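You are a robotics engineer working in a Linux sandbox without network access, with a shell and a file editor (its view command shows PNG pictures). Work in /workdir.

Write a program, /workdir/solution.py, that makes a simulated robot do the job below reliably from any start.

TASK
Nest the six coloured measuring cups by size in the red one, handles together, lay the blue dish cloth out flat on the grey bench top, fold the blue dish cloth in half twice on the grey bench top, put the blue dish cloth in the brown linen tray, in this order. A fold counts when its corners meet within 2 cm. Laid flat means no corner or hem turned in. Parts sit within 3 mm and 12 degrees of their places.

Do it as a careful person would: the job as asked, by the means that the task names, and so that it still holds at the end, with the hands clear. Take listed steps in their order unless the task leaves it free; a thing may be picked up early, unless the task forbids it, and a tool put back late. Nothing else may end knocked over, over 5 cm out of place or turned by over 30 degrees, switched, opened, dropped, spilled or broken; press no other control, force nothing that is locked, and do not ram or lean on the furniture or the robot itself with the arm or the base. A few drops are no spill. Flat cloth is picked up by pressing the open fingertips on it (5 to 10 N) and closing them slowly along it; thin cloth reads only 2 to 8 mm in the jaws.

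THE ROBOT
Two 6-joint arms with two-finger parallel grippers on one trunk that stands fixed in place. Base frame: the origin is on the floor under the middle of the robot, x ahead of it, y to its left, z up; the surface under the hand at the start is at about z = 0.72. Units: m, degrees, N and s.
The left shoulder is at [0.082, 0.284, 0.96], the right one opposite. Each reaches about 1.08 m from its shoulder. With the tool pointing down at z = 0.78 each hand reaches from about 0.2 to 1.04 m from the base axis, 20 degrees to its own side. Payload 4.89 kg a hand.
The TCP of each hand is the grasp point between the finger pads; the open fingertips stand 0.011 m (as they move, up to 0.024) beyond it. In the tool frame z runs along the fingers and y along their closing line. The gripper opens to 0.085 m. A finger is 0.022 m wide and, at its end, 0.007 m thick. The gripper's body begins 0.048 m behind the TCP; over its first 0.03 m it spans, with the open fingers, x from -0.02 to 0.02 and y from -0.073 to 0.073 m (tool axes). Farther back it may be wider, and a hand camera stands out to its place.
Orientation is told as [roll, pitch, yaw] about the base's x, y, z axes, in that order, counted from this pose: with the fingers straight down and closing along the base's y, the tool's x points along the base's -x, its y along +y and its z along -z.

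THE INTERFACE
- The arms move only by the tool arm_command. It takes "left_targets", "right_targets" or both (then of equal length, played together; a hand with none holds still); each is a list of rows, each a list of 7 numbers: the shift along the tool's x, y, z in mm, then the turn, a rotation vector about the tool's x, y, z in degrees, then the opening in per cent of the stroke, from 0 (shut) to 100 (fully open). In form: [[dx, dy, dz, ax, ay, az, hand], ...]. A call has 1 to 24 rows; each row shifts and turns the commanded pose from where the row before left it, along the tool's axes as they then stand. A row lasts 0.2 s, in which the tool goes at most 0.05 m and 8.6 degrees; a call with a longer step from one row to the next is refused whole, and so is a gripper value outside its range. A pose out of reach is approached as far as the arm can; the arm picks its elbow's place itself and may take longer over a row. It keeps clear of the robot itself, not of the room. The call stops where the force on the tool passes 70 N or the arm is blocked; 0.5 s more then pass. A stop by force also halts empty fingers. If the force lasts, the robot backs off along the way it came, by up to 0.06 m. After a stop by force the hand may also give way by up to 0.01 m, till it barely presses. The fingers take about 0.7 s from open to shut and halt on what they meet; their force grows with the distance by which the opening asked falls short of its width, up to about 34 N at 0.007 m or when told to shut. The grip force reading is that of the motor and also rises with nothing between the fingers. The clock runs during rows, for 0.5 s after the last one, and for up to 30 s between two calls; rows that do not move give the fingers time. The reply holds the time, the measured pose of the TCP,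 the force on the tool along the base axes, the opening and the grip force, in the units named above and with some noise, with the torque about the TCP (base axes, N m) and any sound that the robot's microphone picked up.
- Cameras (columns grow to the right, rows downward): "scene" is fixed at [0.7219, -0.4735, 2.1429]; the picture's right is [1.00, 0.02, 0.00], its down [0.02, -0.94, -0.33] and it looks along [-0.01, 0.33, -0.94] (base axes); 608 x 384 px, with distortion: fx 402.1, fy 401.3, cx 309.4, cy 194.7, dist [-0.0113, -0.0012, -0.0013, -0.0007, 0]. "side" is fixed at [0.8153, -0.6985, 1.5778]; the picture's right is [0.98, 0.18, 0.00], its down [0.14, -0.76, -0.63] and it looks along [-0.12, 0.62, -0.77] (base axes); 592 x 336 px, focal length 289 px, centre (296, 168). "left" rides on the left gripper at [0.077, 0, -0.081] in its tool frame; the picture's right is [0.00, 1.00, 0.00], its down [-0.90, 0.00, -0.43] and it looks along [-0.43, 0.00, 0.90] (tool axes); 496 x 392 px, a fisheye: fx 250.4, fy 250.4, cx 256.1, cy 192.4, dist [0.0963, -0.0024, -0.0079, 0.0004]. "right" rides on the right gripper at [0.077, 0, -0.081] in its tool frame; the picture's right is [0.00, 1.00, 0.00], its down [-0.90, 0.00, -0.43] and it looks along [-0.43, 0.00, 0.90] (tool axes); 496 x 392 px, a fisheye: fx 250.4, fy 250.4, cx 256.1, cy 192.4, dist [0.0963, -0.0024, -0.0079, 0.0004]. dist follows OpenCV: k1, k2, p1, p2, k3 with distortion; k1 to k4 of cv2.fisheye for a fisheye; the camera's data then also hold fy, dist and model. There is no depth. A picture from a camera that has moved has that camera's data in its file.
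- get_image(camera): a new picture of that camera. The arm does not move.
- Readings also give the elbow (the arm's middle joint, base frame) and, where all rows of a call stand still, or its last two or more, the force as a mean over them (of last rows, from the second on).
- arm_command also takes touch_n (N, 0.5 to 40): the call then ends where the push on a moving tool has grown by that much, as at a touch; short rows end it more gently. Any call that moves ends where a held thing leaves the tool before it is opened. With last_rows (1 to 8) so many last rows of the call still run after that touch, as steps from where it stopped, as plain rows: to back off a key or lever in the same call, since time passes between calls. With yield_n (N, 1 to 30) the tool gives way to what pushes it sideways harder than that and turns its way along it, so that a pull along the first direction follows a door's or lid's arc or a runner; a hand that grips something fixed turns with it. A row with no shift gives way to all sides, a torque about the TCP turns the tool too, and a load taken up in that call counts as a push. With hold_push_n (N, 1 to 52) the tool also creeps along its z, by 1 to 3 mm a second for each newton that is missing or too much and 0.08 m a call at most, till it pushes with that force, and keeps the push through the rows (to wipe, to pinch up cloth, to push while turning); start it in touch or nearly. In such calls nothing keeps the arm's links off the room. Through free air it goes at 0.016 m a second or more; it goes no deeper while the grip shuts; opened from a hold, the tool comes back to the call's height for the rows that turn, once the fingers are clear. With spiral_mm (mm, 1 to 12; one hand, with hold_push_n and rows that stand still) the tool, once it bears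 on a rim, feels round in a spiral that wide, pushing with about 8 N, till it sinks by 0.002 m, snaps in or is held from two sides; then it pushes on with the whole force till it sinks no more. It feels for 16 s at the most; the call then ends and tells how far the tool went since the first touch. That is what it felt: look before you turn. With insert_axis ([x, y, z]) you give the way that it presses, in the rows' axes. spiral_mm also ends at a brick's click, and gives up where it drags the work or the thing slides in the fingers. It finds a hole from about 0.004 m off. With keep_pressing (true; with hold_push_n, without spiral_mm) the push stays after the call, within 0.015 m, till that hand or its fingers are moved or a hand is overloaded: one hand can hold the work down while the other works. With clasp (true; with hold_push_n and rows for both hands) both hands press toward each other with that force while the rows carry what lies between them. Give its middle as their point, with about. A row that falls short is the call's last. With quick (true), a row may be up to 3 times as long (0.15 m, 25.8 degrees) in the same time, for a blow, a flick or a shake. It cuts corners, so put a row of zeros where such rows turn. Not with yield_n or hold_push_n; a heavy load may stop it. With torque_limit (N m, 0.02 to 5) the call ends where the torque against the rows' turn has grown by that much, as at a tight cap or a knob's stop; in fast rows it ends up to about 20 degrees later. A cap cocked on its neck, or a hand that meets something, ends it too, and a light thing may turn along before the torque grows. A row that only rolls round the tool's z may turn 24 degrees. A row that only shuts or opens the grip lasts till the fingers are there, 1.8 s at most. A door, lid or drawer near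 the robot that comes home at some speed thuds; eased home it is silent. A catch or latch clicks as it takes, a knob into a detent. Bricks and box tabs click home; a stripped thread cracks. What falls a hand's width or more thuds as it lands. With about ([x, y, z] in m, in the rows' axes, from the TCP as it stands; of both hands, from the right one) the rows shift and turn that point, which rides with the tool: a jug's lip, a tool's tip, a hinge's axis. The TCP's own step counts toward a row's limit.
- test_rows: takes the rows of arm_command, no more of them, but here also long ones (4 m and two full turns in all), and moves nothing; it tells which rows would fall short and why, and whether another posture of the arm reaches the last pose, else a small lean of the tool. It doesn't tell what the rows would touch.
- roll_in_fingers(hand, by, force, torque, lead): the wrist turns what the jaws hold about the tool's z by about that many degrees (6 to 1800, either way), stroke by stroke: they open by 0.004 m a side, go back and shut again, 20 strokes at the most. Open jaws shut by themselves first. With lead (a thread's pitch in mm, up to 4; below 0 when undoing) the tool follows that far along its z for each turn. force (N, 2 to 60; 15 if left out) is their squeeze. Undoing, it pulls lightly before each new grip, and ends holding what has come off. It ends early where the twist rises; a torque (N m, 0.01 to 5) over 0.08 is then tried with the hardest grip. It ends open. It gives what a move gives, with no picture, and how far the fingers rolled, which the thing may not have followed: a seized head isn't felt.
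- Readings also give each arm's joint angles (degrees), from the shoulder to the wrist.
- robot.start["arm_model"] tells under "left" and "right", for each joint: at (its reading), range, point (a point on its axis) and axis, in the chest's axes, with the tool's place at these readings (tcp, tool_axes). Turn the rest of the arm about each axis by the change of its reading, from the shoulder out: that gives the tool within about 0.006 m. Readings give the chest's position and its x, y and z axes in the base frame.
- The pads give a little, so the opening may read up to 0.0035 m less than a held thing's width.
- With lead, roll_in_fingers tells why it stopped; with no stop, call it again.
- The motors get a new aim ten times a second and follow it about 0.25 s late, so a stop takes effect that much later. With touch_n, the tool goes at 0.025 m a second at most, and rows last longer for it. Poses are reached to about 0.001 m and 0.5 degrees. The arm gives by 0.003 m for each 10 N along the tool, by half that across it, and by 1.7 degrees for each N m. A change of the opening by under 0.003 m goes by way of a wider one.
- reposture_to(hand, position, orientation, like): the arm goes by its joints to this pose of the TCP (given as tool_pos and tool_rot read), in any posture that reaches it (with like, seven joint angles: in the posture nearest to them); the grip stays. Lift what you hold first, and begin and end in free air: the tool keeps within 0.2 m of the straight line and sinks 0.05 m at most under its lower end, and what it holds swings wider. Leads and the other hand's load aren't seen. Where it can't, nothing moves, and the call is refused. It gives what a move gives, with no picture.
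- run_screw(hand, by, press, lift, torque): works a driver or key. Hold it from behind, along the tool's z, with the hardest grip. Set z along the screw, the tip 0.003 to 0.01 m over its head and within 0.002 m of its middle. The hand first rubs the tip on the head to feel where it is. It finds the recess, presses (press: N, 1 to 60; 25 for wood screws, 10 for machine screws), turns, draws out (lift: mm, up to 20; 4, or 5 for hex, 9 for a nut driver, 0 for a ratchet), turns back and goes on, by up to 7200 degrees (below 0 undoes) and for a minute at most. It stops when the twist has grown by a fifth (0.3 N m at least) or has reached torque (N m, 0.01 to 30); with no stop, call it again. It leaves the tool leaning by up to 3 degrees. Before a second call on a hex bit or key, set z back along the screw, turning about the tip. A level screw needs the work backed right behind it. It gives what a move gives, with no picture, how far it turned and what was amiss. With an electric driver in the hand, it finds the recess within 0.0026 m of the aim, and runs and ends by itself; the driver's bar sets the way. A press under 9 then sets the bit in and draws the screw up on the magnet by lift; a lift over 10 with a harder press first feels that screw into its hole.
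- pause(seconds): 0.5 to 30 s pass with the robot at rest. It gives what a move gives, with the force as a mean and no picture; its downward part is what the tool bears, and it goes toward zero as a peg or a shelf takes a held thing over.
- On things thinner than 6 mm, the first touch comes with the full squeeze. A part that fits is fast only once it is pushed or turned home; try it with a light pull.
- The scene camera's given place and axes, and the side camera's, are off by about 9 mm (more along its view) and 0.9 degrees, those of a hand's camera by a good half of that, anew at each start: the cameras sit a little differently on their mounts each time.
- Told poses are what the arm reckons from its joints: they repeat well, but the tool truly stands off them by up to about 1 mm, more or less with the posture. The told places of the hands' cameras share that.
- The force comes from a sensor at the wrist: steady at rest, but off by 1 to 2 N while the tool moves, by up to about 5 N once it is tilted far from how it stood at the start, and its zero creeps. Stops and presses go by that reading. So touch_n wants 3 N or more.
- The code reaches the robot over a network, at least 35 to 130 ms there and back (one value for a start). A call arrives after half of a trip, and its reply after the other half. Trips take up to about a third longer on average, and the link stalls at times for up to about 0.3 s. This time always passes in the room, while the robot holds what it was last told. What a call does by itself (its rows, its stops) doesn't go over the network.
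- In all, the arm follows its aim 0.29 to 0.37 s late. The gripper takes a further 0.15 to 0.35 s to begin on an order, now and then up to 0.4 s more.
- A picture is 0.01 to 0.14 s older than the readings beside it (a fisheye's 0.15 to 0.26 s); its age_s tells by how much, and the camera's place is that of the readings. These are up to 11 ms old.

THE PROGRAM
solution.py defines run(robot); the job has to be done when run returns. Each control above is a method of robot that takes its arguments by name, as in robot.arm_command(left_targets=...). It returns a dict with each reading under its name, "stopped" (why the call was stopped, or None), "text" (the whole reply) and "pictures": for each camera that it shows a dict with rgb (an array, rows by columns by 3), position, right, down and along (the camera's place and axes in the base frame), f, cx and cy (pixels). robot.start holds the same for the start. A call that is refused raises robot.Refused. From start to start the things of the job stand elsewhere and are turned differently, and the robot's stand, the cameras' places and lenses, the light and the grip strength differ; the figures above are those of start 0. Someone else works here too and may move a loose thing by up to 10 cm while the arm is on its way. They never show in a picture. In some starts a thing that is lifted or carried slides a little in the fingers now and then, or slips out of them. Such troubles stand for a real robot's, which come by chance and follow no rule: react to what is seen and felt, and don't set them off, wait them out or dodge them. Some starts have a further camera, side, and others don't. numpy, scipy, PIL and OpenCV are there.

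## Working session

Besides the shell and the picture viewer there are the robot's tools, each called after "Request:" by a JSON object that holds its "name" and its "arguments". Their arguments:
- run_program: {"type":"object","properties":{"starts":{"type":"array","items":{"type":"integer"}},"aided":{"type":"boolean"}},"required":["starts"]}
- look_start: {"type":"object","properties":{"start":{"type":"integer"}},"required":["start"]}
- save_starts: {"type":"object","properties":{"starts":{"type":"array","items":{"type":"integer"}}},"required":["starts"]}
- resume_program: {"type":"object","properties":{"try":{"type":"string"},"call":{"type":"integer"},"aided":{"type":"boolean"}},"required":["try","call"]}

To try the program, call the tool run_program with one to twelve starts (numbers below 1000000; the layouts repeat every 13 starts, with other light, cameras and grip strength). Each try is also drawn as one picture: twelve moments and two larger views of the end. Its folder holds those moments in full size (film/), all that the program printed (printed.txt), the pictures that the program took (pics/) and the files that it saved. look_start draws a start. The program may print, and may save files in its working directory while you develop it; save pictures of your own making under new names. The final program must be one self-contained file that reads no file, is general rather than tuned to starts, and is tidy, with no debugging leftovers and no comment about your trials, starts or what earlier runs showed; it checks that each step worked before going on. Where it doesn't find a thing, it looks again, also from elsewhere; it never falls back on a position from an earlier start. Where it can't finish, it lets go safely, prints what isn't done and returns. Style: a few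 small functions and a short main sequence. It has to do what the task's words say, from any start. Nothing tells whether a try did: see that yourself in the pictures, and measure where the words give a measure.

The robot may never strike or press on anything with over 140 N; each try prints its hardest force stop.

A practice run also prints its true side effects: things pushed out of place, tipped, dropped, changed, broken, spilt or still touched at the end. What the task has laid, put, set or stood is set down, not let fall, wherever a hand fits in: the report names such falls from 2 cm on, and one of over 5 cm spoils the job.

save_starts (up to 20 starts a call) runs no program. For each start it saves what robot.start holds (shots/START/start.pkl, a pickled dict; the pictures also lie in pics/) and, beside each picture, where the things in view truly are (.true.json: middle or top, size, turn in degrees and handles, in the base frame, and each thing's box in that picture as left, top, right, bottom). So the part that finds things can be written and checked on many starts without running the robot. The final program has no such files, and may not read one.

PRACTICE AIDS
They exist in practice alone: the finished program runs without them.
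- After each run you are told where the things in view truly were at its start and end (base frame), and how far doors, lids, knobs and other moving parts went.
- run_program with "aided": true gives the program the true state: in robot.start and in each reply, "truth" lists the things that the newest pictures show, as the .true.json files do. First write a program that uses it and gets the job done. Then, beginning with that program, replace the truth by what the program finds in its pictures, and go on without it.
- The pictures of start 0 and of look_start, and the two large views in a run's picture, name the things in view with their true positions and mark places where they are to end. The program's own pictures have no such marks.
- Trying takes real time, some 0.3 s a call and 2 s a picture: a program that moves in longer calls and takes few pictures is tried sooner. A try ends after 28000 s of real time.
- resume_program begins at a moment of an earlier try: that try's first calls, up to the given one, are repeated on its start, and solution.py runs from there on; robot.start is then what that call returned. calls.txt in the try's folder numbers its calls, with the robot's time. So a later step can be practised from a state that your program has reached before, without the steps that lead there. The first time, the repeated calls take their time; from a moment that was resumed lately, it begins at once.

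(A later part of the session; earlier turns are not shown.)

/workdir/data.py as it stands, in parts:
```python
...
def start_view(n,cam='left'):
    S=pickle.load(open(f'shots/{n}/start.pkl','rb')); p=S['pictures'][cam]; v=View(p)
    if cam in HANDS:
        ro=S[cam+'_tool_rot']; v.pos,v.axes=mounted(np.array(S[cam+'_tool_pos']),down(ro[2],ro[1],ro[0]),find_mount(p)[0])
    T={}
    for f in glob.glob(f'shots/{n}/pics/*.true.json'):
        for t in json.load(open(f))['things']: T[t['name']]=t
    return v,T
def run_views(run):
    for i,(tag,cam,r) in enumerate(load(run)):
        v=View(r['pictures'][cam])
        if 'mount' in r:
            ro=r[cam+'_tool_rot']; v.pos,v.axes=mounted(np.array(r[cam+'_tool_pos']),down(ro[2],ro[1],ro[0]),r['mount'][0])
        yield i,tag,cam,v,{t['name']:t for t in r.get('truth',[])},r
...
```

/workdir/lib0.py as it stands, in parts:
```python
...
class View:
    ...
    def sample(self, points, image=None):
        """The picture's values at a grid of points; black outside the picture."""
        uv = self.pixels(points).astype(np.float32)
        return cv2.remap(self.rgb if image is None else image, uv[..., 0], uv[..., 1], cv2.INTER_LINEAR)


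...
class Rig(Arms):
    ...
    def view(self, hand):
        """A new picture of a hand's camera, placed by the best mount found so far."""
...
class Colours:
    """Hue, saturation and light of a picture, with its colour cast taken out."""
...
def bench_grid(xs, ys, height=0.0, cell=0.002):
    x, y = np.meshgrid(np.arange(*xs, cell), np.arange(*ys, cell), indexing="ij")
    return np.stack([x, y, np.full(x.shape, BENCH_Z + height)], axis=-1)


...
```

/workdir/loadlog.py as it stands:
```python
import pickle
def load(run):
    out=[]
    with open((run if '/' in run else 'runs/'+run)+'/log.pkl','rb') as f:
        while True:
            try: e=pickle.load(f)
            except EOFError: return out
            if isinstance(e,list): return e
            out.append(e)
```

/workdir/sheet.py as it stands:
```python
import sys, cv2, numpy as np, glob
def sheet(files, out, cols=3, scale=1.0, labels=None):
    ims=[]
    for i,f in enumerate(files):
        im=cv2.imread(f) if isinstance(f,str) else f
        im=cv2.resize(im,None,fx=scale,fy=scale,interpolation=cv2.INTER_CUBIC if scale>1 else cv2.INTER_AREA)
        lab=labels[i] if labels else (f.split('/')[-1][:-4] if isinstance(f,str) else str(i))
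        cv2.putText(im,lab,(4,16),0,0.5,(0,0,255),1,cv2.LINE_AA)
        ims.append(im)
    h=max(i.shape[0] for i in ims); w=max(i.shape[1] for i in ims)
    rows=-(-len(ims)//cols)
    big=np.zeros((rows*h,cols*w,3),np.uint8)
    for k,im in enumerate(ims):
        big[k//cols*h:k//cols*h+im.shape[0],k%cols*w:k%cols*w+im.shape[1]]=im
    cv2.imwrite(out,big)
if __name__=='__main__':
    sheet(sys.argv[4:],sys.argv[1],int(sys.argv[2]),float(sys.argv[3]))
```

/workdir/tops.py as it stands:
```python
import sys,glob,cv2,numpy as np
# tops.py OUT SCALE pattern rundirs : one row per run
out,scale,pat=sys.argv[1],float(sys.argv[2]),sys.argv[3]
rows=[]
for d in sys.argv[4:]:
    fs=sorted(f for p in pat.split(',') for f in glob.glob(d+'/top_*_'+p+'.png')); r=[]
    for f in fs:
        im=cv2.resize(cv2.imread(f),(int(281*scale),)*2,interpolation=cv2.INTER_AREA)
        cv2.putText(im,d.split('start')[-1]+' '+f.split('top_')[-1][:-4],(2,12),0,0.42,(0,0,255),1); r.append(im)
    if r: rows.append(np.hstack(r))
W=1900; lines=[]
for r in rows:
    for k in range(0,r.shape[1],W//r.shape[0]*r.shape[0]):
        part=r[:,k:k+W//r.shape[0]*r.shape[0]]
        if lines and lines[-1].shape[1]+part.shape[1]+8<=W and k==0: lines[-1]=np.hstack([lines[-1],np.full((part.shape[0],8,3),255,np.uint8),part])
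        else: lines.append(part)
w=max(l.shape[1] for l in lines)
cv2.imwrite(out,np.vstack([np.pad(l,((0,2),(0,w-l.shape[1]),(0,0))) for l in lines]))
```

View /workdir/view/a.png

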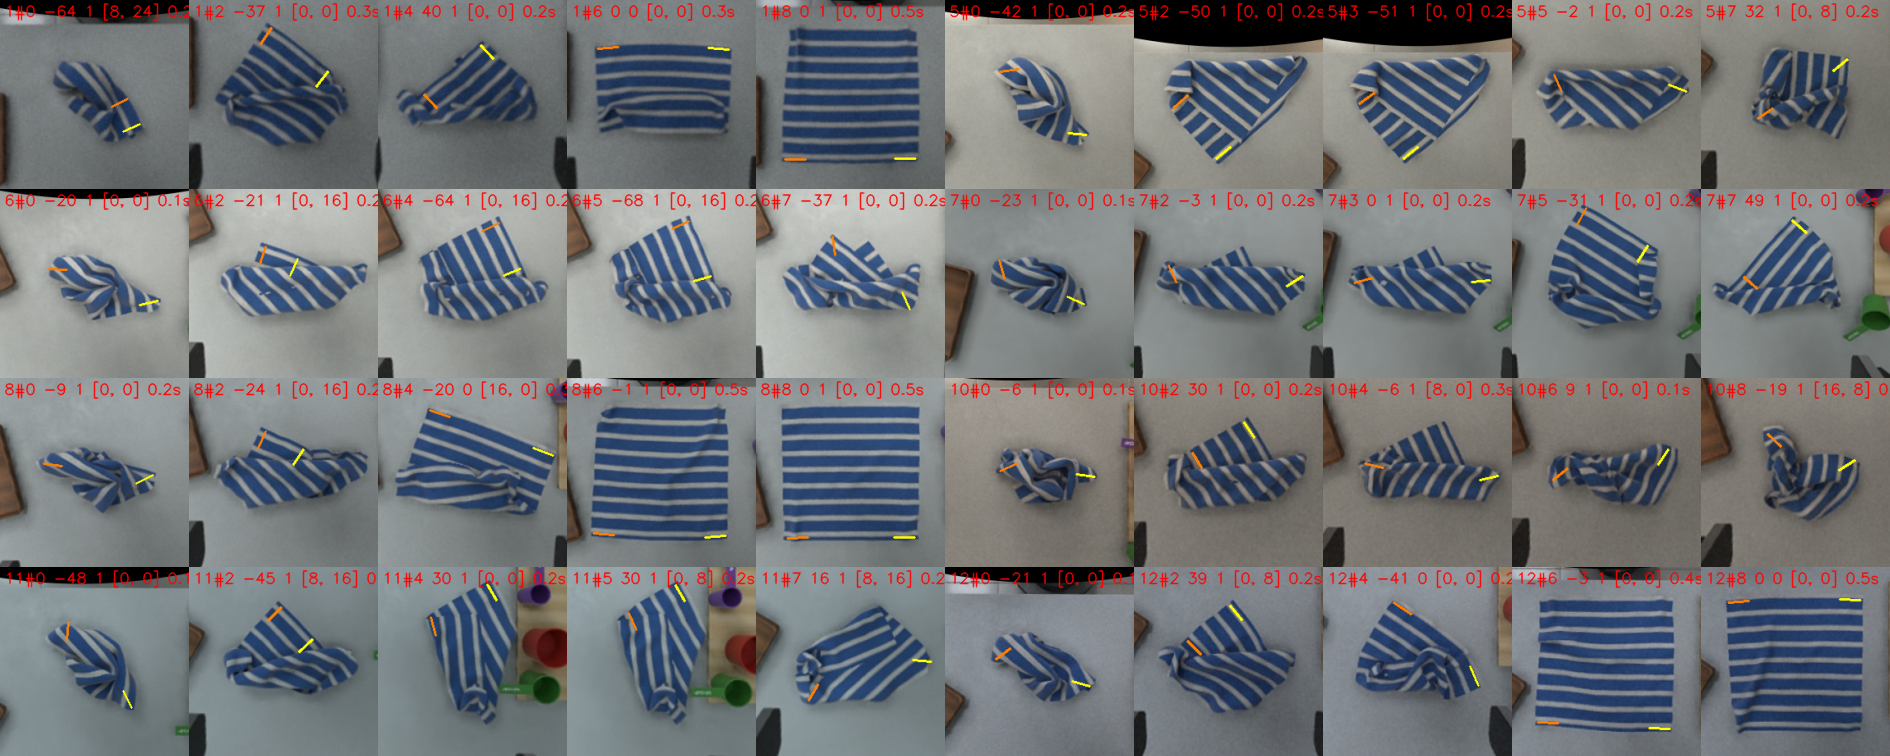

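Request:
{"name": "run_program", "arguments": {"starts": [100,101,102,103,104,105,106,107], "aided": true}}

```text
start 100: the program ran to its end; ended at 523 s after 209 calls; force stops 2, the hardest at 82 N; side effects: none; picture: runs/023_start100/film.png
truly, at the start (base frame, m): orange nesting cup middle [0.761, 0.472, 0.75], turned 44.0 degrees; yellow nesting cup middle [0.505, 0.433, 0.76], turned 84.0 degrees; green nesting cup middle [0.873, 0.241, 0.748], turned 22.0 degrees; blue nesting cup middle [0.623, 0.336, 0.76], turned -90.0 degrees; purple nesting cup middle [0.53, 0.255, 0.76], turned 104.0 degrees; blue dish cloth middle [0.726, -0.073, 0.745], its own corners [[0.673, -0.088, 0.721], [0.732, -0.165, 0.721], [0.756, -0.129, 0.721], [0.743, 0.065, 0.721]], 21% lying open; grey bench top top [0.789, -0.04, 0.72], turned -90.0 degrees; linen tray top [0.648, -0.357, 0.725], turned -79.0 degrees; red nesting cup middle [0.675, 0.245, 0.76], turned 90.0 degrees; drying board middle [0.644, 0.295, 0.726], turned -90.0 degrees; brown linen tray middle [0.648, -0.357, 0.735], turned -79.0 degrees
truly, at the end (base frame, m): orange nesting cup middle [0.675, 0.249, 0.764], turned 90.0 degrees; yellow nesting cup middle [0.676, 0.251, 0.768], turned 90.0 degrees; green nesting cup middle [0.675, 0.253, 0.772], turned 90.0 degrees; blue nesting cup middle [0.676, 0.254, 0.776], turned 89.0 degrees; purple nesting cup middle [0.675, 0.257, 0.78], turned 90.0 degrees; blue dish cloth middle [0.676, 0.005, 0.726], its own corners [[0.507, 0.094, 0.765], [0.728, 0.09, 0.724], [0.72, -0.201, 0.73], [0.727, 0.12, 0.725]], 43% lying open; grey bench top top [0.789, -0.04, 0.72], turned -90.0 degrees; linen tray top [0.648, -0.357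, 0.725], turned -79.0 degrees; red nesting cup middle [0.675, 0.246, 0.76], turned 89.0 degrees; brown linen tray middle [0.648, -0.357, 0.735], turned -79.0 degrees; drying board middle [0.644, 0.295, 0.726], turned -90.0 degrees
truly, parts that move: door lever turns from 0 (shut) to 40 (open) degrees: -0 at the start, -0 to -0 on the way, -0 at the end
the cloth isn't laid flat

start 101: the program ran to its end; ended at 497 s after 194 calls; force stops 0; side effects: none; picture: runs/023_start101/film.png
truly, at the start (base frame, m): orange nesting cup middle [0.85, 0.412, 0.76], turned 28.0 degrees; yellow nesting cup middle [0.583, 0.335, 0.76], turned 100.0 degrees; green nesting cup middle [0.971, 0.198, 0.745], turned 11.0 degrees; blue nesting cup middle [0.723, 0.336, 0.76], turned -90.0 degrees; purple nesting cup middle [0.683, 0.182, 0.76], turned -98.0 degrees; blue dish cloth middle [0.744, -0.044, 0.744], its own corners [[0.686, -0.055, 0.721], [0.726, -0.14, 0.721], [0.78, -0.11, 0.721], [0.755, 0.093, 0.731]], 20% lying open; grey bench top top [0.889, -0.04, 0.72], turned -90.0 degrees; linen tray top [0.796, -0.427, 0.725], turned -70.0 degrees; drying board middle [0.744, 0.295, 0.726], turned -90.0 degrees; red nesting cup middle [0.775, 0.245, 0.76], turned 90.0 degrees; brown linen tray middle [0.796, -0.427, 0.735], turned -70.0 degrees
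truly, at the end (base frame, m): orange nesting cup middle [0.776, 0.247, 0.764], turned 90.0 degrees; yellow nesting cup middle [0.776, 0.25, 0.768], turned 90.0 degrees; green nesting cup middle [0.776, 0.252, 0.772], turned 90.0 degrees; blue nesting cup middle [0.776, 0.254, 0.776], turned 90.0 degrees; purple nesting cup middle [0.775, 0.257, 0.78], turned 91.0 degrees; blue dish cloth middle [0.832, -0.095, 0.724], its own corners [[0.936, 0.051, 0.742], [0.927, -0.124, 0.721], [0.665, -0.207, 0.726], [0.679, 0.059, 0.721]], 71% lying open; grey bench top top [0.889, -0.04, 0.72], turned -90.0 degrees; linen tray top [0.796, -0.427, 0.725], turned -70.0 degrees; red nesting cup middle [0.775, 0.245, 0.76], turned 90.0 degrees; drying board middle [0.744, 0.295, 0.726], turned -90.0 degrees; brown linen tray middle [0.796, -0.427, 0.735], turned -70.0 degrees
truly, parts that move: door lever turns from 0 (shut) to 40 (open) degrees: -0 at the start, -0 to -0 on the way, -0 at the end
the cloth isn't laid flat

start 102: the program ran to its end; ended at 318 s after 153 calls; force stops 0; side effects: none; picture: runs/023_start102/film.png
truly, at the start (base frame, m): orange nesting cup middle [0.85, 0.443, 0.756], turned -9.0 degrees; yellow nesting cup middle [0.588, 0.375, 0.76], turned 86.0 degrees; green nesting cup middle [0.863, 0.166, 0.76], turned -91.0 degrees; blue nesting cup middle [0.716, 0.415, 0.76], turned 83.0 degrees; purple nesting cup middle [0.624, 0.184, 0.76], turned -179.0 degrees; blue dish cloth middle [0.716, -0.066, 0.742], its own corners [[0.662, -0.059, 0.721], [0.678, -0.152, 0.721], [0.703, -0.136, 0.722], [0.819, 0.02, 0.721]], 22% lying open; grey bench top top [0.889, -0.04, 0.72], turned -90.0 degrees; linen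 tray top [0.87, -0.423, 0.725], turned -121.0 degrees; drying board middle [0.744, 0.295, 0.726], turned -90.0 degrees; brown linen tray middle [0.87, -0.423, 0.735], turned -121.0 degrees; red nesting cup middle [0.775, 0.245, 0.76], turned 90.0 degrees
truly, at the end (base frame, m): orange nesting cup middle [0.775, 0.247, 0.764], turned 90.0 degrees; yellow nesting cup middle [0.775, 0.248, 0.768], turned 90.0 degrees; green nesting cup middle [0.775, 0.252, 0.772], turned 90.0 degrees; blue nesting cup middle [0.775, 0.252, 0.776], turned 90.0 degrees; purple nesting cup middle [0.776, 0.255, 0.78], turned 89.0 degrees; blue dish cloth middle [0.714, -0.047, 0.721], its own corners [[0.879, -0.22, 0.721], [0.549, -0.211, 0.721], [0.55, 0.12, 0.721], [0.88, 0.114, 0.721]], 100% lying open; grey bench top top [0.889, -0.04, 0.72], turned -90.0 degrees; linen tray top [0.87, -0.423, 0.725], turned -121.0 degrees; drying board middle [0.744, 0.295, 0.726], turned -90.0 degrees; red nesting cup middle [0.775, 0.245, 0.76], turned 90.0 degrees

start 103: the program ran to its end; ended at 316 s after 164 calls; force stops 0; side effects: none; picture: runs/023_start103/film.png
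truly, at the start (base frame, m): orange nesting cup middle [0.727, 0.342, 0.76], turned -90.0 degrees; yellow nesting cup middle [0.491, 0.425, 0.76], turned 95.0 degrees; green nesting cup middle [0.876, 0.231, 0.738], turned -14.0 degrees; blue nesting cup middle [0.623, 0.336, 0.76], turned -90.0 degrees; purple nesting cup middle [0.511, 0.265, 0.76], turned 161.0 degrees; blue dish cloth middle [0.609, -0.072, 0.744], its own corners [[0.556, -0.075, 0.721], [0.601, -0.155, 0.721], [0.615, -0.127, 0.721], [0.649, 0.063, 0.721]], 22% lying open; grey bench top top [0.789, -0.04, 0.72], turned -90.0 degrees; linen tray top [0.727, -0.394, 0.725], turned -124.0 degrees; brown linen tray middle [0.727, -0.394, 0.735], turned -124.0 degrees; drying board middle [0.644, 0.295, 0.726], turned -90.0 degrees; red nesting cup middle [0.675, 0.245, 0.76], turned 90.0 degrees
truly, at the end (base frame, m): orange nesting cup middle [0.675, 0.246, 0.764], turned 90.0 degrees; yellow nesting cup middle [0.675, 0.248, 0.768], turned 89.0 degrees; green nesting cup middle [0.675, 0.25, 0.772], turned 90.0 degrees; blue nesting cup middle [0.675, 0.252, 0.776], turned 90.0 degrees; purple nesting cup middle [0.675, 0.255, 0.78], turned 90.0 degrees; blue dish cloth middle [0.66, -0.03, 0.722], its own corners [[0.83, -0.195, 0.724], [0.499, -0.19, 0.73], [0.487, 0.127, 0.721], [0.82, 0.139, 0.721]], 98% lying open; grey bench top top [0.789, -0.04, 0.72], turned -90.0 degrees; linen tray top [0.727, -0.394, 0.725], turned -124.0 degrees; drying board middle [0.644, 0.295, 0.726], turned -90.0 degrees; red nesting cup middle [0.675, 0.245, 0.76], turned 90.0 degrees; door lever middle [0.339, 0.772, 1.021], turned to -0.0 degrees (shut 0.0, open 40.0)
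truly, parts that move: door lever turns from 0 (shut) to 40 (open) degrees: -0 at the start, -0 to -0 on the way, -0 at the end

start 104: the program ran to its end; ended at 361 s after 167 calls; force stops 0; side effects: none; picture: runs/023_start104/film.png
truly, at the start (base frame, m): orange nesting cup middle [0.797, 0.457, 0.748], turned 177.0 degrees; yellow nesting cup middle [0.599, 0.431, 0.758], turned -48.0 degrees; green nesting cup middle [0.904, 0.325, 0.76], turned 19.0 degrees; blue nesting cup middle [0.723, 0.336, 0.76], turned -90.0 degrees; purple nesting cup middle [0.671, 0.255, 0.76], turned 90.0 degrees; blue dish cloth middle [0.705, -0.099, 0.743], its own corners [[0.649, -0.088, 0.721], [0.642, -0.199, 0.721], [0.696, -0.16, 0.721], [0.766, 0.028, 0.721]], 22% lying open; grey bench top top [0.889, -0.04, 0.72], turned -90.0 degrees; linen tray top [0.818, -0.374, 0.725], turned -75.0 degrees; red nesting cup middle [0.775, 0.245, 0.76], turned 90.0 degrees; drying board middle [0.744, 0.295, 0.726], turned -90.0 degrees; brown linen tray middle [0.818, -0.374, 0.735], turned -75.0 degrees
truly, at the end (base frame, m): orange nesting cup middle [0.775, 0.246, 0.764], turned 91.0 degrees; yellow nesting cup middle [0.775, 0.248, 0.768], turned 91.0 degrees; green nesting cup middle [0.776, 0.25, 0.772], turned 90.0 degrees; blue nesting cup middle [0.776, 0.251, 0.776], turned 90.0 degrees; purple nesting cup middle [0.777, 0.254, 0.78], turned 89.0 degrees; blue dish cloth middle [0.71, -0.027, 0.722], its own corners [[0.879, -0.187, 0.721], [0.549, -0.191, 0.727], [0.546, 0.141, 0.721], [0.877, 0.13, 0.726]], 97% lying open; grey bench top top [0.889, -0.04, 0.72], turned -90.0 degrees; linen tray top [0.818, -0.374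, 0.725], turned -75.0 degrees; drying board middle [0.744, 0.295, 0.726], turned -90.0 degrees; door lever middle [0.439, 0.772, 1.021], turned to -0.0 degrees (shut 0.0, open 40.0); red nesting cup middle [0.775, 0.245, 0.76], turned 90.0 degrees
truly, parts that move: door lever turns from 0 (shut) to 40 (open) degrees: -0 at the start, -0 to -0 on the way, -0 at the end

start 105: the program ran to its end; ended at 490 s after 216 calls; force stops 0; side effects: none; picture: runs/023_start105/film.png
truly, at the start (base frame, m): orange nesting cup middle [0.764, 0.463, 0.75], turned 46.0 degrees; yellow nesting cup middle [0.519, 0.34, 0.76], turned -90.0 degrees; green nesting cup middle [0.827, 0.186, 0.76], turned -31.0 degrees; blue nesting cup middle [0.623, 0.337, 0.76], turned -90.0 degrees; purple nesting cup middle [0.571, 0.256, 0.76], turned 90.0 degrees; blue dish cloth middle [0.612, -0.095, 0.741], its own corners [[0.55, -0.092, 0.721], [0.564, -0.186, 0.721], [0.636, -0.17, 0.721], [0.697, 0.012, 0.721]], 22% lying open; grey bench top top [0.789, -0.04, 0.72], turned -90.0 degrees; linen tray top [0.719, -0.418, 0.725], turned -90.0 degrees; red nesting cup middle [0.675, 0.246, 0.76], turned 90.0 degrees; drying board middle [0.644, 0.295, 0.726], turned -90.0 degrees
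truly, at the end (base frame, m): orange nesting cup middle [0.674, 0.247, 0.764], turned 89.0 degrees; yellow nesting cup middle [0.673, 0.25, 0.768], turned 93.0 degrees; green nesting cup middle [0.675, 0.252, 0.772], turned 90.0 degrees; blue nesting cup middle [0.675, 0.252, 0.776], turned 90.0 degrees; purple nesting cup middle [0.675, 0.255, 0.78], turned 90.0 degrees; blue dish cloth middle [0.709, -0.057, 0.722], its own corners [[0.545, 0.114, 0.721], [0.548, -0.212, 0.721], [0.872, -0.224, 0.722], [0.858, 0.088, 0.721]], 98% lying open; grey bench top top [0.789, -0.04, 0.72], turned -90.0 degrees; linen tray top [0.719, -0.418, 0.725], turned -90.0 degrees; red nesting cup middle [0.675, 0.245, 0.76], turned 90.0 degrees; brown linen tray middle [0.719, -0.418, 0.735], turned -90.0 degrees; drying board middle [0.644, 0.295, 0.726], turned -90.0 degrees
truly, parts that move: door lever turns from 0 (shut) to 40 (open) degrees: -0 at the start, -0 to -0 on the way, -0 at the end
the cloth isn't laid flat

start 106: the program ran to its end; ended at 500 s after 197 calls; force stops 0; side effects: none; picture: runs/023_start106/film.png
truly, at the start (base frame, m): orange nesting cup middle [0.727, 0.442, 0.76], turned -90.0 degrees; yellow nesting cup middle [0.491, 0.374, 0.76], turned -71.0 degrees; green nesting cup middle [0.808, 0.251, 0.748], turned 16.0 degrees; blue nesting cup middle [0.623, 0.436, 0.76], turned -90.0 degrees; purple nesting cup middle [0.522, 0.221, 0.748], turned -130.0 degrees; blue dish cloth middle [0.646, -0.014, 0.74], its own corners [[0.592, -0.044, 0.721], [0.643, -0.118, 0.721], [0.68, -0.081, 0.721], [0.668, 0.14, 0.721]], 23% lying open; grey bench top top [0.789, 0.06, 0.72], turned -90.0 degrees; linen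 tray top [0.749, -0.273, 0.725], turned -67.0 degrees; brown linen tray middle [0.749, -0.273, 0.735], turned -67.0 degrees; red nesting cup middle [0.675, 0.345, 0.76], turned 90.0 degrees; drying board middle [0.644, 0.395, 0.726], turned -90.0 degrees
truly, at the end (base frame, m): orange nesting cup middle [0.675, 0.346, 0.764], turned 90.0 degrees; yellow nesting cup middle [0.675, 0.348, 0.768], turned 90.0 degrees; green nesting cup middle [0.675, 0.35, 0.772], turned 90.0 degrees; blue nesting cup middle [0.675, 0.351, 0.776], turned 89.0 degrees; purple nesting cup middle [0.675, 0.354, 0.78], turned 90.0 degrees; blue dish cloth middle [0.657, 0.084, 0.722], its own corners [[0.499, -0.086, 0.725], [0.817, -0.053, 0.721], [0.813, 0.26, 0.721], [0.495, 0.231, 0.721]], 97% lying open; grey bench top top [0.789, 0.06, 0.72], turned -90.0 degrees; linen tray top [0.749, -0.273, 0.725], turned -67.0 degrees; red nesting cup middle [0.675, 0.345, 0.76], turned 90.0 degrees; drying board middle [0.644, 0.395, 0.726], turned -90.0 degrees; brown linen tray middle [0.749, -0.273, 0.735], turned -67.0 degrees
the cloth isn't laid flat

start 107: the program ran to its end; ended at 310 s after 147 calls; force stops 0; side effects: none; picture: runs/023_start107/film.png
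truly, at the start (base frame, m): orange nesting cup middle [0.777, 0.392, 0.76], turned -90.0 degrees; yellow nesting cup middle [0.557, 0.446, 0.76], turned 18.0 degrees; green nesting cup middle [0.87, 0.181, 0.748], turned -15.0 degrees; blue nesting cup middle [0.673, 0.386, 0.76], turned -90.0 degrees; purple nesting cup middle [0.605, 0.278, 0.76], turned 2.0 degrees; blue dish cloth middle [0.627, -0.032, 0.74], its own corners [[0.583, -0.053, 0.721], [0.633, -0.136, 0.721], [0.658, -0.094, 0.722], [0.652, 0.131, 0.723]], 24% lying open; grey bench top top [0.839, 0.01, 0.72], turned -90.0 degrees; linen tray top [0.717, -0.298, 0.725], turned -85.0 degrees; drying board middle [0.694, 0.345, 0.726], turned -90.0 degrees; red nesting cup middle [0.725, 0.295, 0.76], turned 90.0 degrees; brown linen tray middle [0.717, -0.298, 0.735], turned -85.0 degrees
truly, at the end (base frame, m): orange nesting cup middle [0.725, 0.299, 0.764], turned 90.0 degrees; yellow nesting cup middle [0.725, 0.301, 0.768], turned 90.0 degrees; green nesting cup middle [0.725, 0.302, 0.772], turned 90.0 degrees; blue nesting cup middle [0.727, 0.305, 0.776], turned 86.0 degrees; purple nesting cup middle [0.733, 0.308, 0.78], turned 77.0 degrees; blue dish cloth middle [0.755, 0.396, 0.75], its own corners [[0.849, 0.22, 0.743], [0.627, 0.27, 0.737], [0.59, 0.493, 0.726], [0.824, 0.51, 0.726]], 61% lying open; grey bench top top [0.839, 0.01, 0.72], turned -90.0 degrees; linen tray top [0.717, -0.298, 0.725], turned -85.0 degrees; drying board middle [0.694, 0.345, 0.726], turned -90.0 degrees; red nesting cup middle [0.725, 0.295, 0.76], turned 90.0 degrees; door lever middle [0.389, 0.822, 1.021], turned to -0.0 degrees (shut 0.0, open 40.0)
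truly, parts that move: door lever turns from 0 (shut) to 40 (open) degrees: -0 at the start, -0 to -0 on the way, -0 at the end
the cloth isn't laid flat
```

```bash
cd /workdir; cat > sm.sh <<'E'
#!/bin/bash
# sm.sh rundirs : short cloth log
for d in "$@"; do echo "== $d"; sed -n '/^NESTED/,$p' $d/out.txt | sed 's/np.float64//g; s/[(),]//g; s/'"'"'//g; s/ None//g; s/plan facing/F/' | grep -v '^taut.* 0.[0-9]*$' | awk '/^pinch/{printf " | pinch %s %s", $3,$6; next} /^taut/{printf " | %s %s", $1,$2; next} {printf "\n%s", substr($0,1,210)}'; echo; done
E
chmod +x sm.sh; grep -h BENCH runs/023*/out.txt | sed 's/.*err//'; ./sm.sh runs/023_start{100,101,105,107}; python tops.py view/a.png 0.67 '*' runs/023*
```

```text
', np.float64(-0.096), [-0.001, -0.002, 0.0], np.float64(0.0))
', np.float64(-0.006), [-0.004, 0.01, 0.0], np.float64(0.008))
', np.float64(-0.006), [-0.004, 0.004, 0.0], np.float64(0.004))
', np.float64(-0.006), [-0.001, 0.002, 0.0], np.float64(0.002))
', np.float64(-0.006), [0.002, 0.005, 0.0], np.float64(0.006))
', np.float64(-0.006), [-0.005, 0.006, 0.0], np.float64(0.004))
', np.float64(-0.008), [-0.007, 0.002, 0.0], np.float64(0.006))
', np.float64(0.114), [-0.01, 0.005, 0.0], np.float64(0.004))
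== runs/023_start100

NESTED 152.4
SEE 0 #27 p t 157.8 area 0.166 [83 82] open 0.21 [168 97 43 194] 0.796 F 1 yaw -16 span 0.023/0.280 away 1 | pinch 0.0068 0.002
!!SHORT left 198.9 [0.428 -0.0158 1.1667] [0.7065 -0.1416 0.9409] stopped in row 8 left hand: the force on the tool passed its limit at 82 N the readings are from after the stop hand on the other arm; the comma
!!SHORT right 198.9 [0.428 -0.0435 1.1667] [0.6965 -0.1773 0.954] stopped in row 8 left hand: the force on the tool passed its limit at 82 N the readings are from after the stop hand on the other arm; the comma
SEE 1 #29 p t 215.3 area 0.314 [88 84] open 0.33 [106 182 156 115] 0.758 F 1 yaw 51 span 0.027/0.280 away 1 | pinch 0.0024 0.0054
!!SHORT left 250.1 [0.428 -0.0138 1.1667] [0.5265 -0.0265 0.9388] stopped in row 8 left hand: the force on the tool passed its limit at 70 N the readings are from after the stop hand on the other arm; the comma
!!SHORT right 250.1 [0.428 -0.046 1.1667] [0.5536 -0.0508 0.9477] stopped in row 8 left hand: the force on the tool passed its limit at 70 N the readings are from after the stop hand on the other arm; the comma
!!SHORT left 251.4 [0.5265 -0.0265 1.0388] [0.5165 -0.0206 1.0424] 0.0027 [3.3 0.4 -10.6]
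!!SHORT right 251.4 [0.5536 -0.0508 1.0477] [0.5432 -0.0449 1.0521] 0.0031 [-3.8 0.1 7.7]
SEE 2 #31 p t 264.9 area 0.374 [98] open 0.39 [174 136 213 176] 0.763 F 1 yaw -28 span 0.185/0.280 away 1 | pinch 0.002 0.0031 | taut 0.1963
SEE 3 #32 p t 296.9 area 0.453 [97 86] open 0.47 [299 40 252 250] 0.783 F 1 yaw -73 span 0.229/0.241 away 1 | pinch 0.0024 0.0024
SEE 4 #33 p t 334.5 area 0.749 [99 99 98] open 0.77 [270 270 270 229] 0.75 F 0 yaw 0 span 0.179/0.235 away 0 | pinch 0.0082 0.0024
!!SHORT left 344.5 [0.8724 0.0537 1.1167] [0.476 0.064 0.8023] stopped in row 4 left hand: the held thing left the tool; the commanded pose is now the measured one 0.0 [0.3 0.3 -1.5]
!!SHORT right 344.5 [0.8741 -0.1153 1.1165] [0.4744 -0.1175 0.8014] stopped in row 4 left hand: the held thing left the tool; the commanded pose is now the measured one 0.0024 [-1.4 0.3 -1.1]
SEE 5 #35 p t 362.0 area 0.432 [87 80] open 0.47 [205 268 213 249] 0.751 F 1 yaw 19 span 0.176/0.196 away 1 | pinch 0.0061 0.0061 | taut 0.169
SEE 6 #36 p t 393.1 area 0.390 [87 81] open 0.41 [253 274 248 262] 0.754 F 1 yaw 87 span 0.231/0.256 away 1 | pinch 0.0068 0.0082 | taut 0.2234
SEE 7 #37 p t 429.3 area 0.369 [80] open 0.42 [238 255 328 330] 0.761 F 1 yaw -6 span 0.223/0.280 away 1 | pinch 0.002 0.0037 | taut 0.201
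SEE 8 #38 p t 460.8 area 0.399 [] open 0.42 [218 233 317 320] 0.757 F 1 yaw -47 span 0.280/0.280 away 1 | pinch 0.0065 0.002
SEE 9 #39 p t 494.0 area 0.390 [95] open 0.4 [201 193 312 332] 0.77 F 1 yaw 42 span 0.271/0.271 away 1 | pinch 0.0068 0.0065
== runs/023_start101

NESTED 151.8
SEE 0 #23 p t 155.2 area 0.164 [] open 0.2 [164 94 62 205] 0.795 F 1 yaw -5 span 0.183/0.280 away 1 | pinch 0.0028 0.0052
SEE 1 #24 p t 193.1 area 0.464 [98 85] open 0.49 [241 304 212 268] 0.768 F 1 yaw 43 span 0.252/0.256 away 1 | pinch 0.0024 0.006
SEE 2 #25 p t 227.3 area 0.819 [99 98 94] open 0.84 [267 312 227 335] 0.749 F 0 yaw 3 span 0.218/0.235 away 0 | pinch 0.0028 0.0024
SEE 3 #26 p t 252.9 area 0.950 [97 96] open 0.97 [332 336 324 311] 0.735 F 0 yaw -1 span 0.218/0.235 away 1 | pinch 0.0056 0.0072
!!SHORT left 263.5 [0.588 0.0543 1.1145] [0.8846 0.0654 0.7878] stopped in row 4 right hand: the held thing left the tool; the commanded pose is now the measured one 0.0016 [1.2 0.9 -3.3]
!!SHORT right 263.5 [0.588 -0.1535 1.1145] [0.8815 -0.1545 0.7887] stopped in row 4 right hand: the held thing left the tool; the commanded pose is now the measured one 0.0 [1.7 -1.1 -3.6]
SEE 4 #27 p t 280.5 area 0.267 [81 81] open 0.31 [176 177 264 261] 0.761 F 1 yaw 87 span 0.280/0.280 away 1 | pinch 0.0012 0.0028
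!!SHORT left 301.3 [0.618 0.0857 1.1645] [0.6025 0.0111 0.9594] stopped in row 15 left hand: the held thing left the tool; the commanded pose is now the measured one 0.0 [0.4 -0.2 -1.0]
!!SHORT right 301.3 [0.618 -0.1843 1.1645] [0.8605 -0.0718 0.9573] stopped in row 15 left hand: the held thing left the tool; the commanded pose is now the measured one 0.0028 [1.7 -0.2 -1.7]
!!SHORT left 302.6 [0.52 0.4 1.0] [0.6009 0.0107 1.0623] 0.0 [-0.6 -0.7 0.1]
!!SHORT right 302.6 [0.8605 -0.0718 1.0573] [0.8569 -0.0709 1.0296] 0.0028 [-0.1 0.1 0.0]
SEE 5 #29 p t 316.5 area 0.219 [83 83] open 0.27 [156 146 146 139] 0.78 F 1 yaw 27 span 0.030/0.280 away 1 | pinch 0.0052 0.002 | taut 0.0086
!!SHORT right 368.4 [0.7647 -0.0709 1.1337] [0.7755 -0.0424 1.1151] 0.0448 [0.2 -0.1 -0.4]
!!SHORT left 368.4 [0.52 0.4 1.0] [0.5166 0.3832 1.0215] 0.0436 [-0.6 0.3 0.5]
SEE 6 #30 p t 368.4 area 0.379 [97 86] open 0.41 [153 148 195 220] 0.764 F 1 yaw 72 span 0.180/0.181 away 1 | pinch 0.0064 0.0
SEE 7 #31 p t 397.7 area 0.378 [96 85 82] open 0.41 [157 150 192 217] 0.758 F 1 yaw 70 span 0.148/0.151 away 1 | pinch 0.0024 0.002 | taut 0.1366
SEE 8 #32 p t 432.9 area 0.613 [98 95 86 80] open 0.62 [296 200 238 183] 0.752 F 1 yaw 0 span 0.150/0.151 away 1 | pinch 0.0024 0.0056
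SEE 9 #33 p t 463.7 area 0.592 [97 96 84 81] open 0.63 [268 174 315 221] 0.756 F 1 yaw -1 span 0.186/0.196 away 1 | pinch 0.006 0.0028 | taut 0.1789
== runs/023_start105

NESTED 177.1
SEE 0 #27 p t 180.6 area 0.194 [93] open 0.22 [180 95 74 192] 0.794 F 1 yaw -63 span 0.073/0.136 away 1 | pinch 0.006 0.006
!!SHORT left 200.9 [0.518 -0.0235 1.1667] [0.6926 -0.0037 0.8282] stopped in row 5 right hand: the held thing left the tool; the commanded pose is now the measured one 0.0024 [1.2 0.3 -1.4]
!!SHORT right 200.9 [0.518 -0.102 1.1667] [0.6219 -0.0408 0.8326] stopped in row 5 right hand: the held thing left the tool; the commanded pose is now the measured one 0.0 [2.1 -1.4 2.2]
SEE 1 #29 p t 218.7 area 0.314 [94 85] open 0.33 [152 113 135 97] 0.758 F 1 yaw 78 span 0.152/0.196 away 1 | pinch 0.0064 0.0128 | taut 0.1507
SEE 2 #31 p t 258.0 area 0.418 [83 81] open 0.46 [120 96 217 151] 0.757 F 1 yaw -38 span 0.269/0.280 away 1 | pinch 0.0068 0.0056
SEE 3 #32 p t 292.9 area 0.608 [97 87 87] open 0.63 [324 184 279 329] 0.75 F 1 yaw 47 span 0.280/0.280 away 1 | pinch 0.0048 0.0028
SEE 4 #33 p t 325.2 area 0.858 [98 97 96 94] open 0.88 [270 331 264 326] 0.731 F 0 yaw -2 span 0.211/0.235 away 1 | pinch 0.0044 0.0064
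SEE 5 #34 p t 353.0 area 0.868 [98 97 95 94] open 0.89 [259 328 263 333] 0.731 F 0 yaw -1 span 0.218/0.235 away 1 | pinch 0.0072 0.0072
SEE 6 #35 p t 381.4 area 0.861 [98 97 94 93] open 0.88 [262 329 261 323] 0.739 F 0 yaw -1 span 0.217/0.235 away 0 | pinch 0.0024 0.0032
SEE 7 #36 p t 407.3 area 0.960 [99 97 86 84] open 0.98 [328 313 317 336] 0.732 F 0 yaw -2 span 0.220/0.235 away 1 | pinch 0.0104 0.0024
SEE 8 #37 p t 435.3 area 0.958 [97 97 96 93] open 0.98 [322 328 329 309] 0.737 F 0 yaw -1 span 0.218/0.235 away 0 | pinch 0.0024 0.0072
SEE 9 #38 p t 461.1 area 0.946 [97 96 87 85] open 0.99 [330 315 324 326] 0.734 F 1 yaw 0 span 0.280/0.280 away 1 | pinch 0.0052 0.0024
== runs/023_start107

NESTED 171.6
SEE 0 #26 p t 177.2 area 0.188 [89 80] open 0.24 [197 97 49 225] 0.784 F 1 yaw -3 span 0.230/0.280 away 1 | pinch 0.0053 0.006
SEE 1 #28 p t 215.8 area 0.318 [98 89 84] open 0.34 [278 142 228 56] 0.763 F 1 yaw -20 span 0.254/0.280 away 1 | pinch 0.0023 0.0
SEE 2 #30 p t 237.8 area 0.337 [96 87] open 0.36 [285 138 254 49] 0.759 F 1 yaw -2 span 0.280/0.280 away 1 | pinch 0.0053 0.0055
SEE 3 #32 p t 275.1 area 0.433 [97] open 0.44 [259 237 252 199] 0.767 F 1 yaw -32 span 0.187/0.196 away 1 | pinch 0.0069 0.0016
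!!SHORT left 301.7 [0.9954 0.4356 0.7651] [0.8774 0.4356 0.815] 0.0021 [-0.4 0.3 0.2]
!!SHORT right 301.7 [0.9768 0.2364 0.7526] [0.8463 0.2344 0.8157] 0.0007 [-1.7 -1.5 1.3]
!!SHORT right 304.1 [0.8463 0.2344 0.9057] [0.8444 0.2337 0.8748] 0.0439 [-1.3 -2.0 1.0]
SEE 4 #34 p t 309.4 area 0.550 [92 91] open 0.61 [292 228 226 235] 0.816
```

View /workdir/view/a.png

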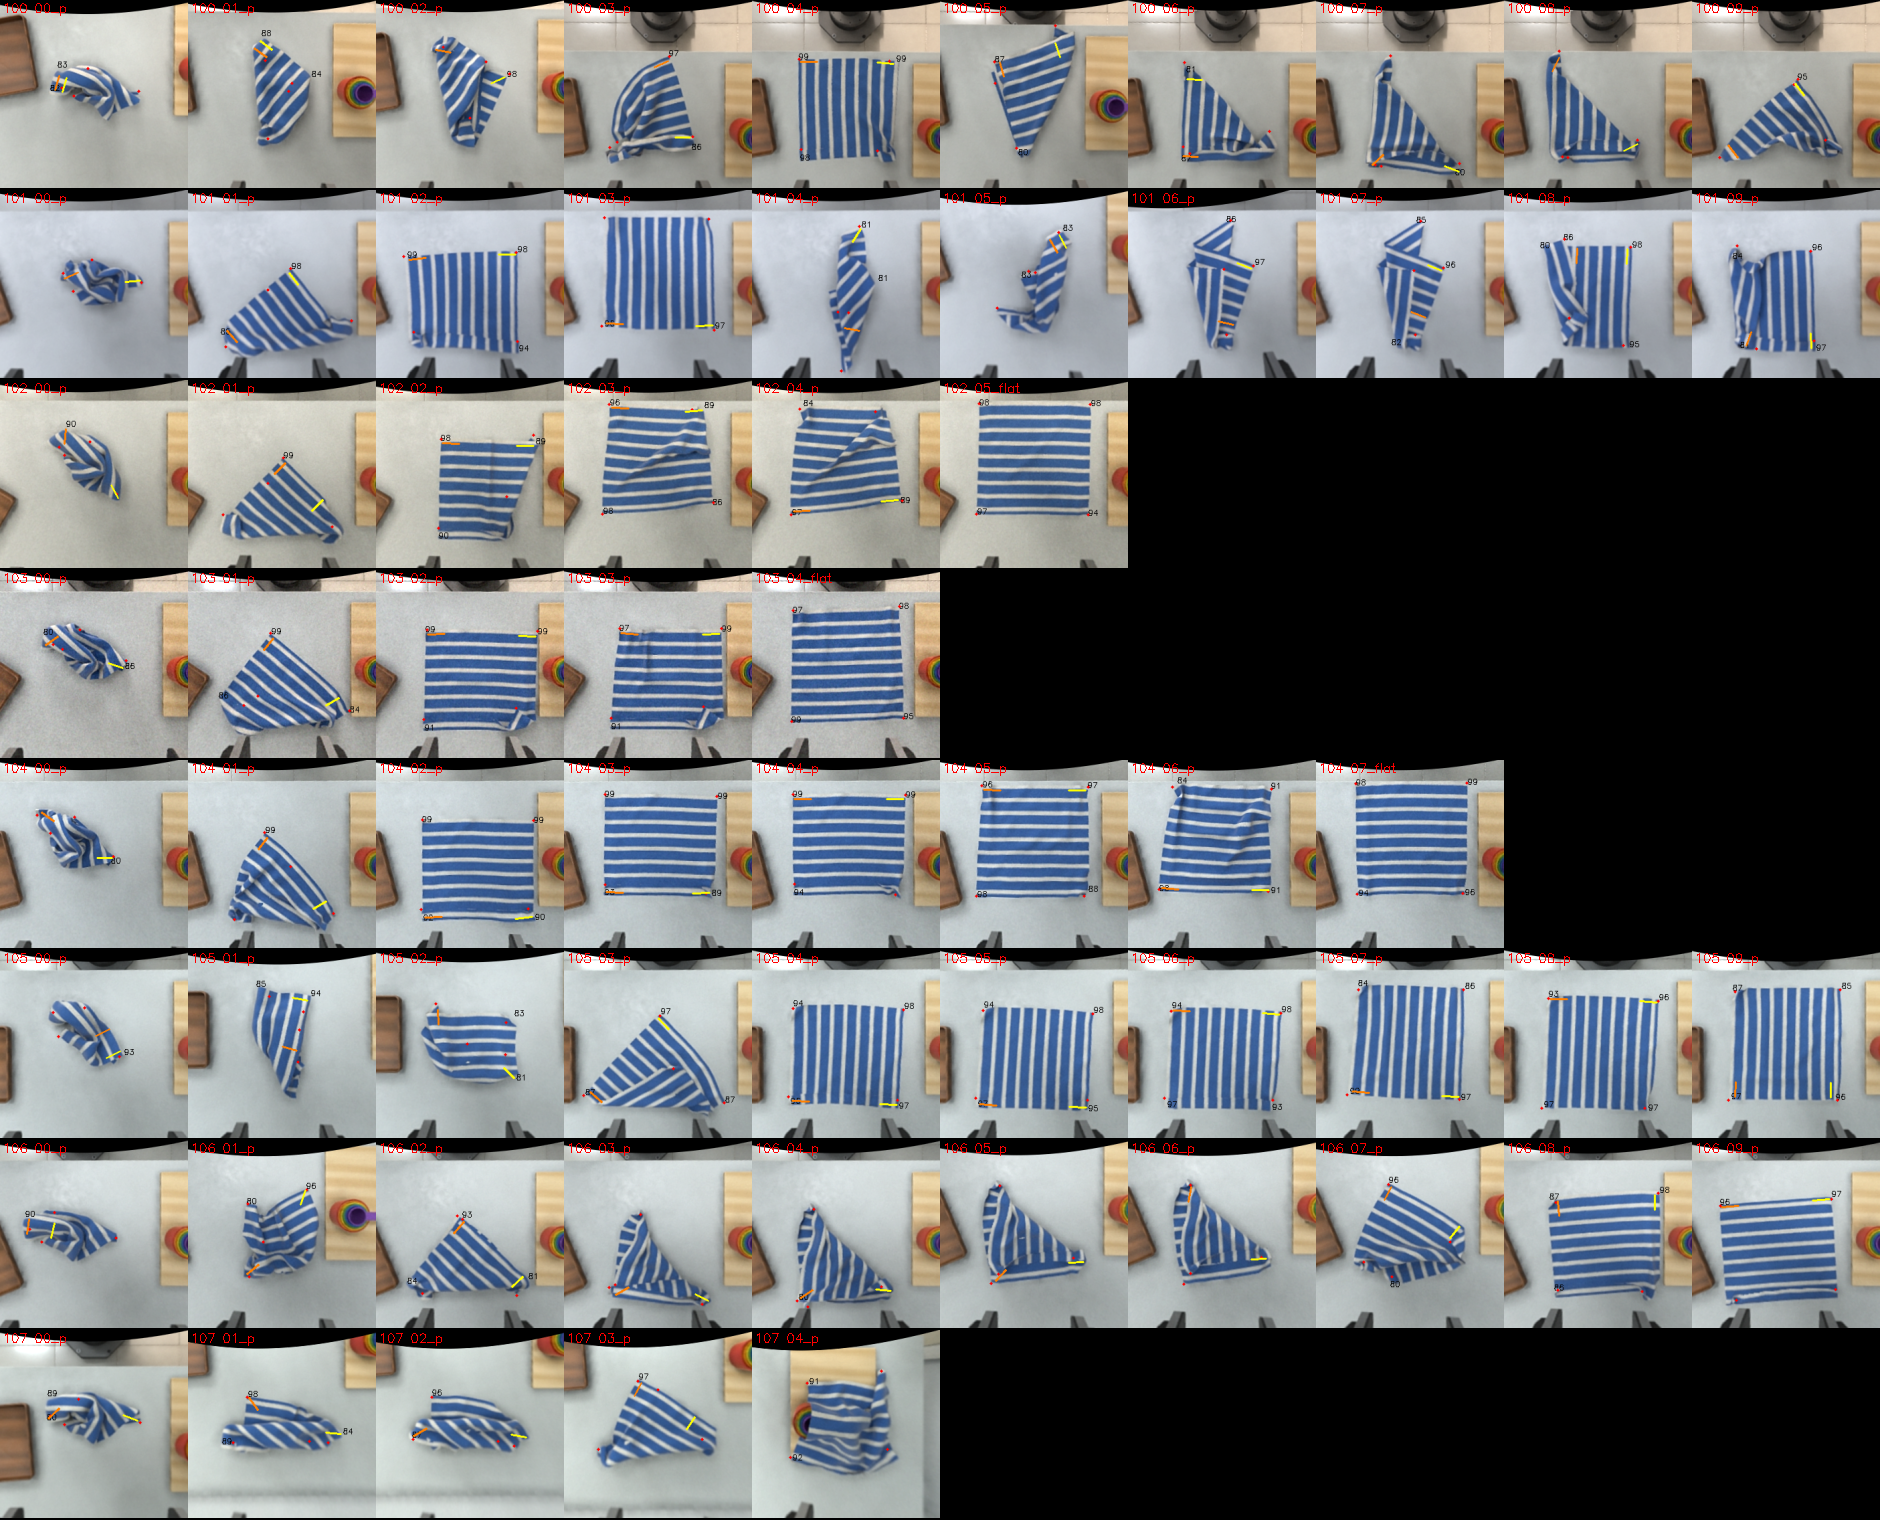

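```bash
cd /workdir
cat > t11.py <<'E'
from data import *
import sys,os
from sheet import sheet
ims=[];labs=[]
for run in ['023_start100','023_start107','023_start101','023_start106']:
    k=int(run.split('start')[1]); _,T0=start_view(k%13); e0=T0['grey bench top']['top'][0]-0.345
    i,tag,cam,v,T,r=next(run_views(run)); C=Colours(v)
    g=bench_grid((0.3,0.7),(-0.5,0.2)); im=v.sample(g)[:,:,::-1].copy()
    grid = bench_grid((0.3, 0.66), (-0.42, 0.1))
    strips = cv2.blur(C.view.sample(grid, C.rgb), (15, 1))
    shown = C.view.sample(grid, np.ones_like(C.light)) > 0.99
    step = np.linalg.norm(np.log(strips[4:] + 1) - np.log(strips[:-4] + 1), axis=2) * (shown[4:] & shown[:-4])
    clear = np.percentile(step, 40, axis=1)
    pk=[j for j in np.argsort(-clear) if clear[j]==clear[max(j-5,0):j+6].max()][:3]
    print(run,e0,[(round(grid[2+j,0,0],3),round(float(clear[j]),3)) for j in pk])
    ims.append(im);labs.append(run)
sheet(ims,'view/a.png',4,1.3,labs)
E
python t11.py; grep -c . runs/023_start107/out.txt; grep -h pinch runs/008*/out.txt | sed 's/np.float64//g' | awk '{printf "%s %s; ", $3, $11}' | tr -d '(,'; echo; grep -h 'TRY.*False\|blocked' runs/023*/out.txt
```

```text
023_start100 0.44400000000000006 [(np.float64(0.348), 0.164), (np.float64(0.438), 0.112), (np.float64(0.366), 0.041)]
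023_start107 0.494 [(np.float64(0.608), 0.218), (np.float64(0.646), 0.209), (np.float64(0.484), 0.192)]
023_start101 0.544 [(np.float64(0.538), 0.406), (np.float64(0.376), 0.104), (np.float64(0.348), 0.036)]
023_start106 0.44400000000000006 [(np.float64(0.436), 0.233), (np.float64(0.346), 0.159), (np.float64(0.636), 0.112)]
82
0.0084 0.0096; 0.0051 0.0021; 0.0036 0.0048; 0.0024 0.0036; 0.0072 0.01; 0.002 0.0048; 0.0024 0.004; 0.0024 0.008; 0.006 0.0024; 0.006 0.0012; 0.0 0.0032; 0.0024 0.0064; 0.0075 0.0052; 0.0072 0.002; 0.0023 0.0023; 0.0023 0.0023; 0.0029 0.0024; 0.0048 0.0; 0.0032 0.0084; 0.0024 0.0019; 0.0036 0.0081; 0.0036 0.0021; 0.0 0.0068; 0.0031 0.0029; 0.0064 0.0053; 0.0 0.0053; 0.0032 0.0071; 0.006 0.0021; 0.0044 0.0027; 0.0027 0.0016; 0.0027 0.0027; 0.0024 0.0027; 
TRY blue False 96.0 0.068
TRY purple False 137.5 0.06
TRY purple False 172.0 0.0436
TRY orange False 26.5 0.0
```

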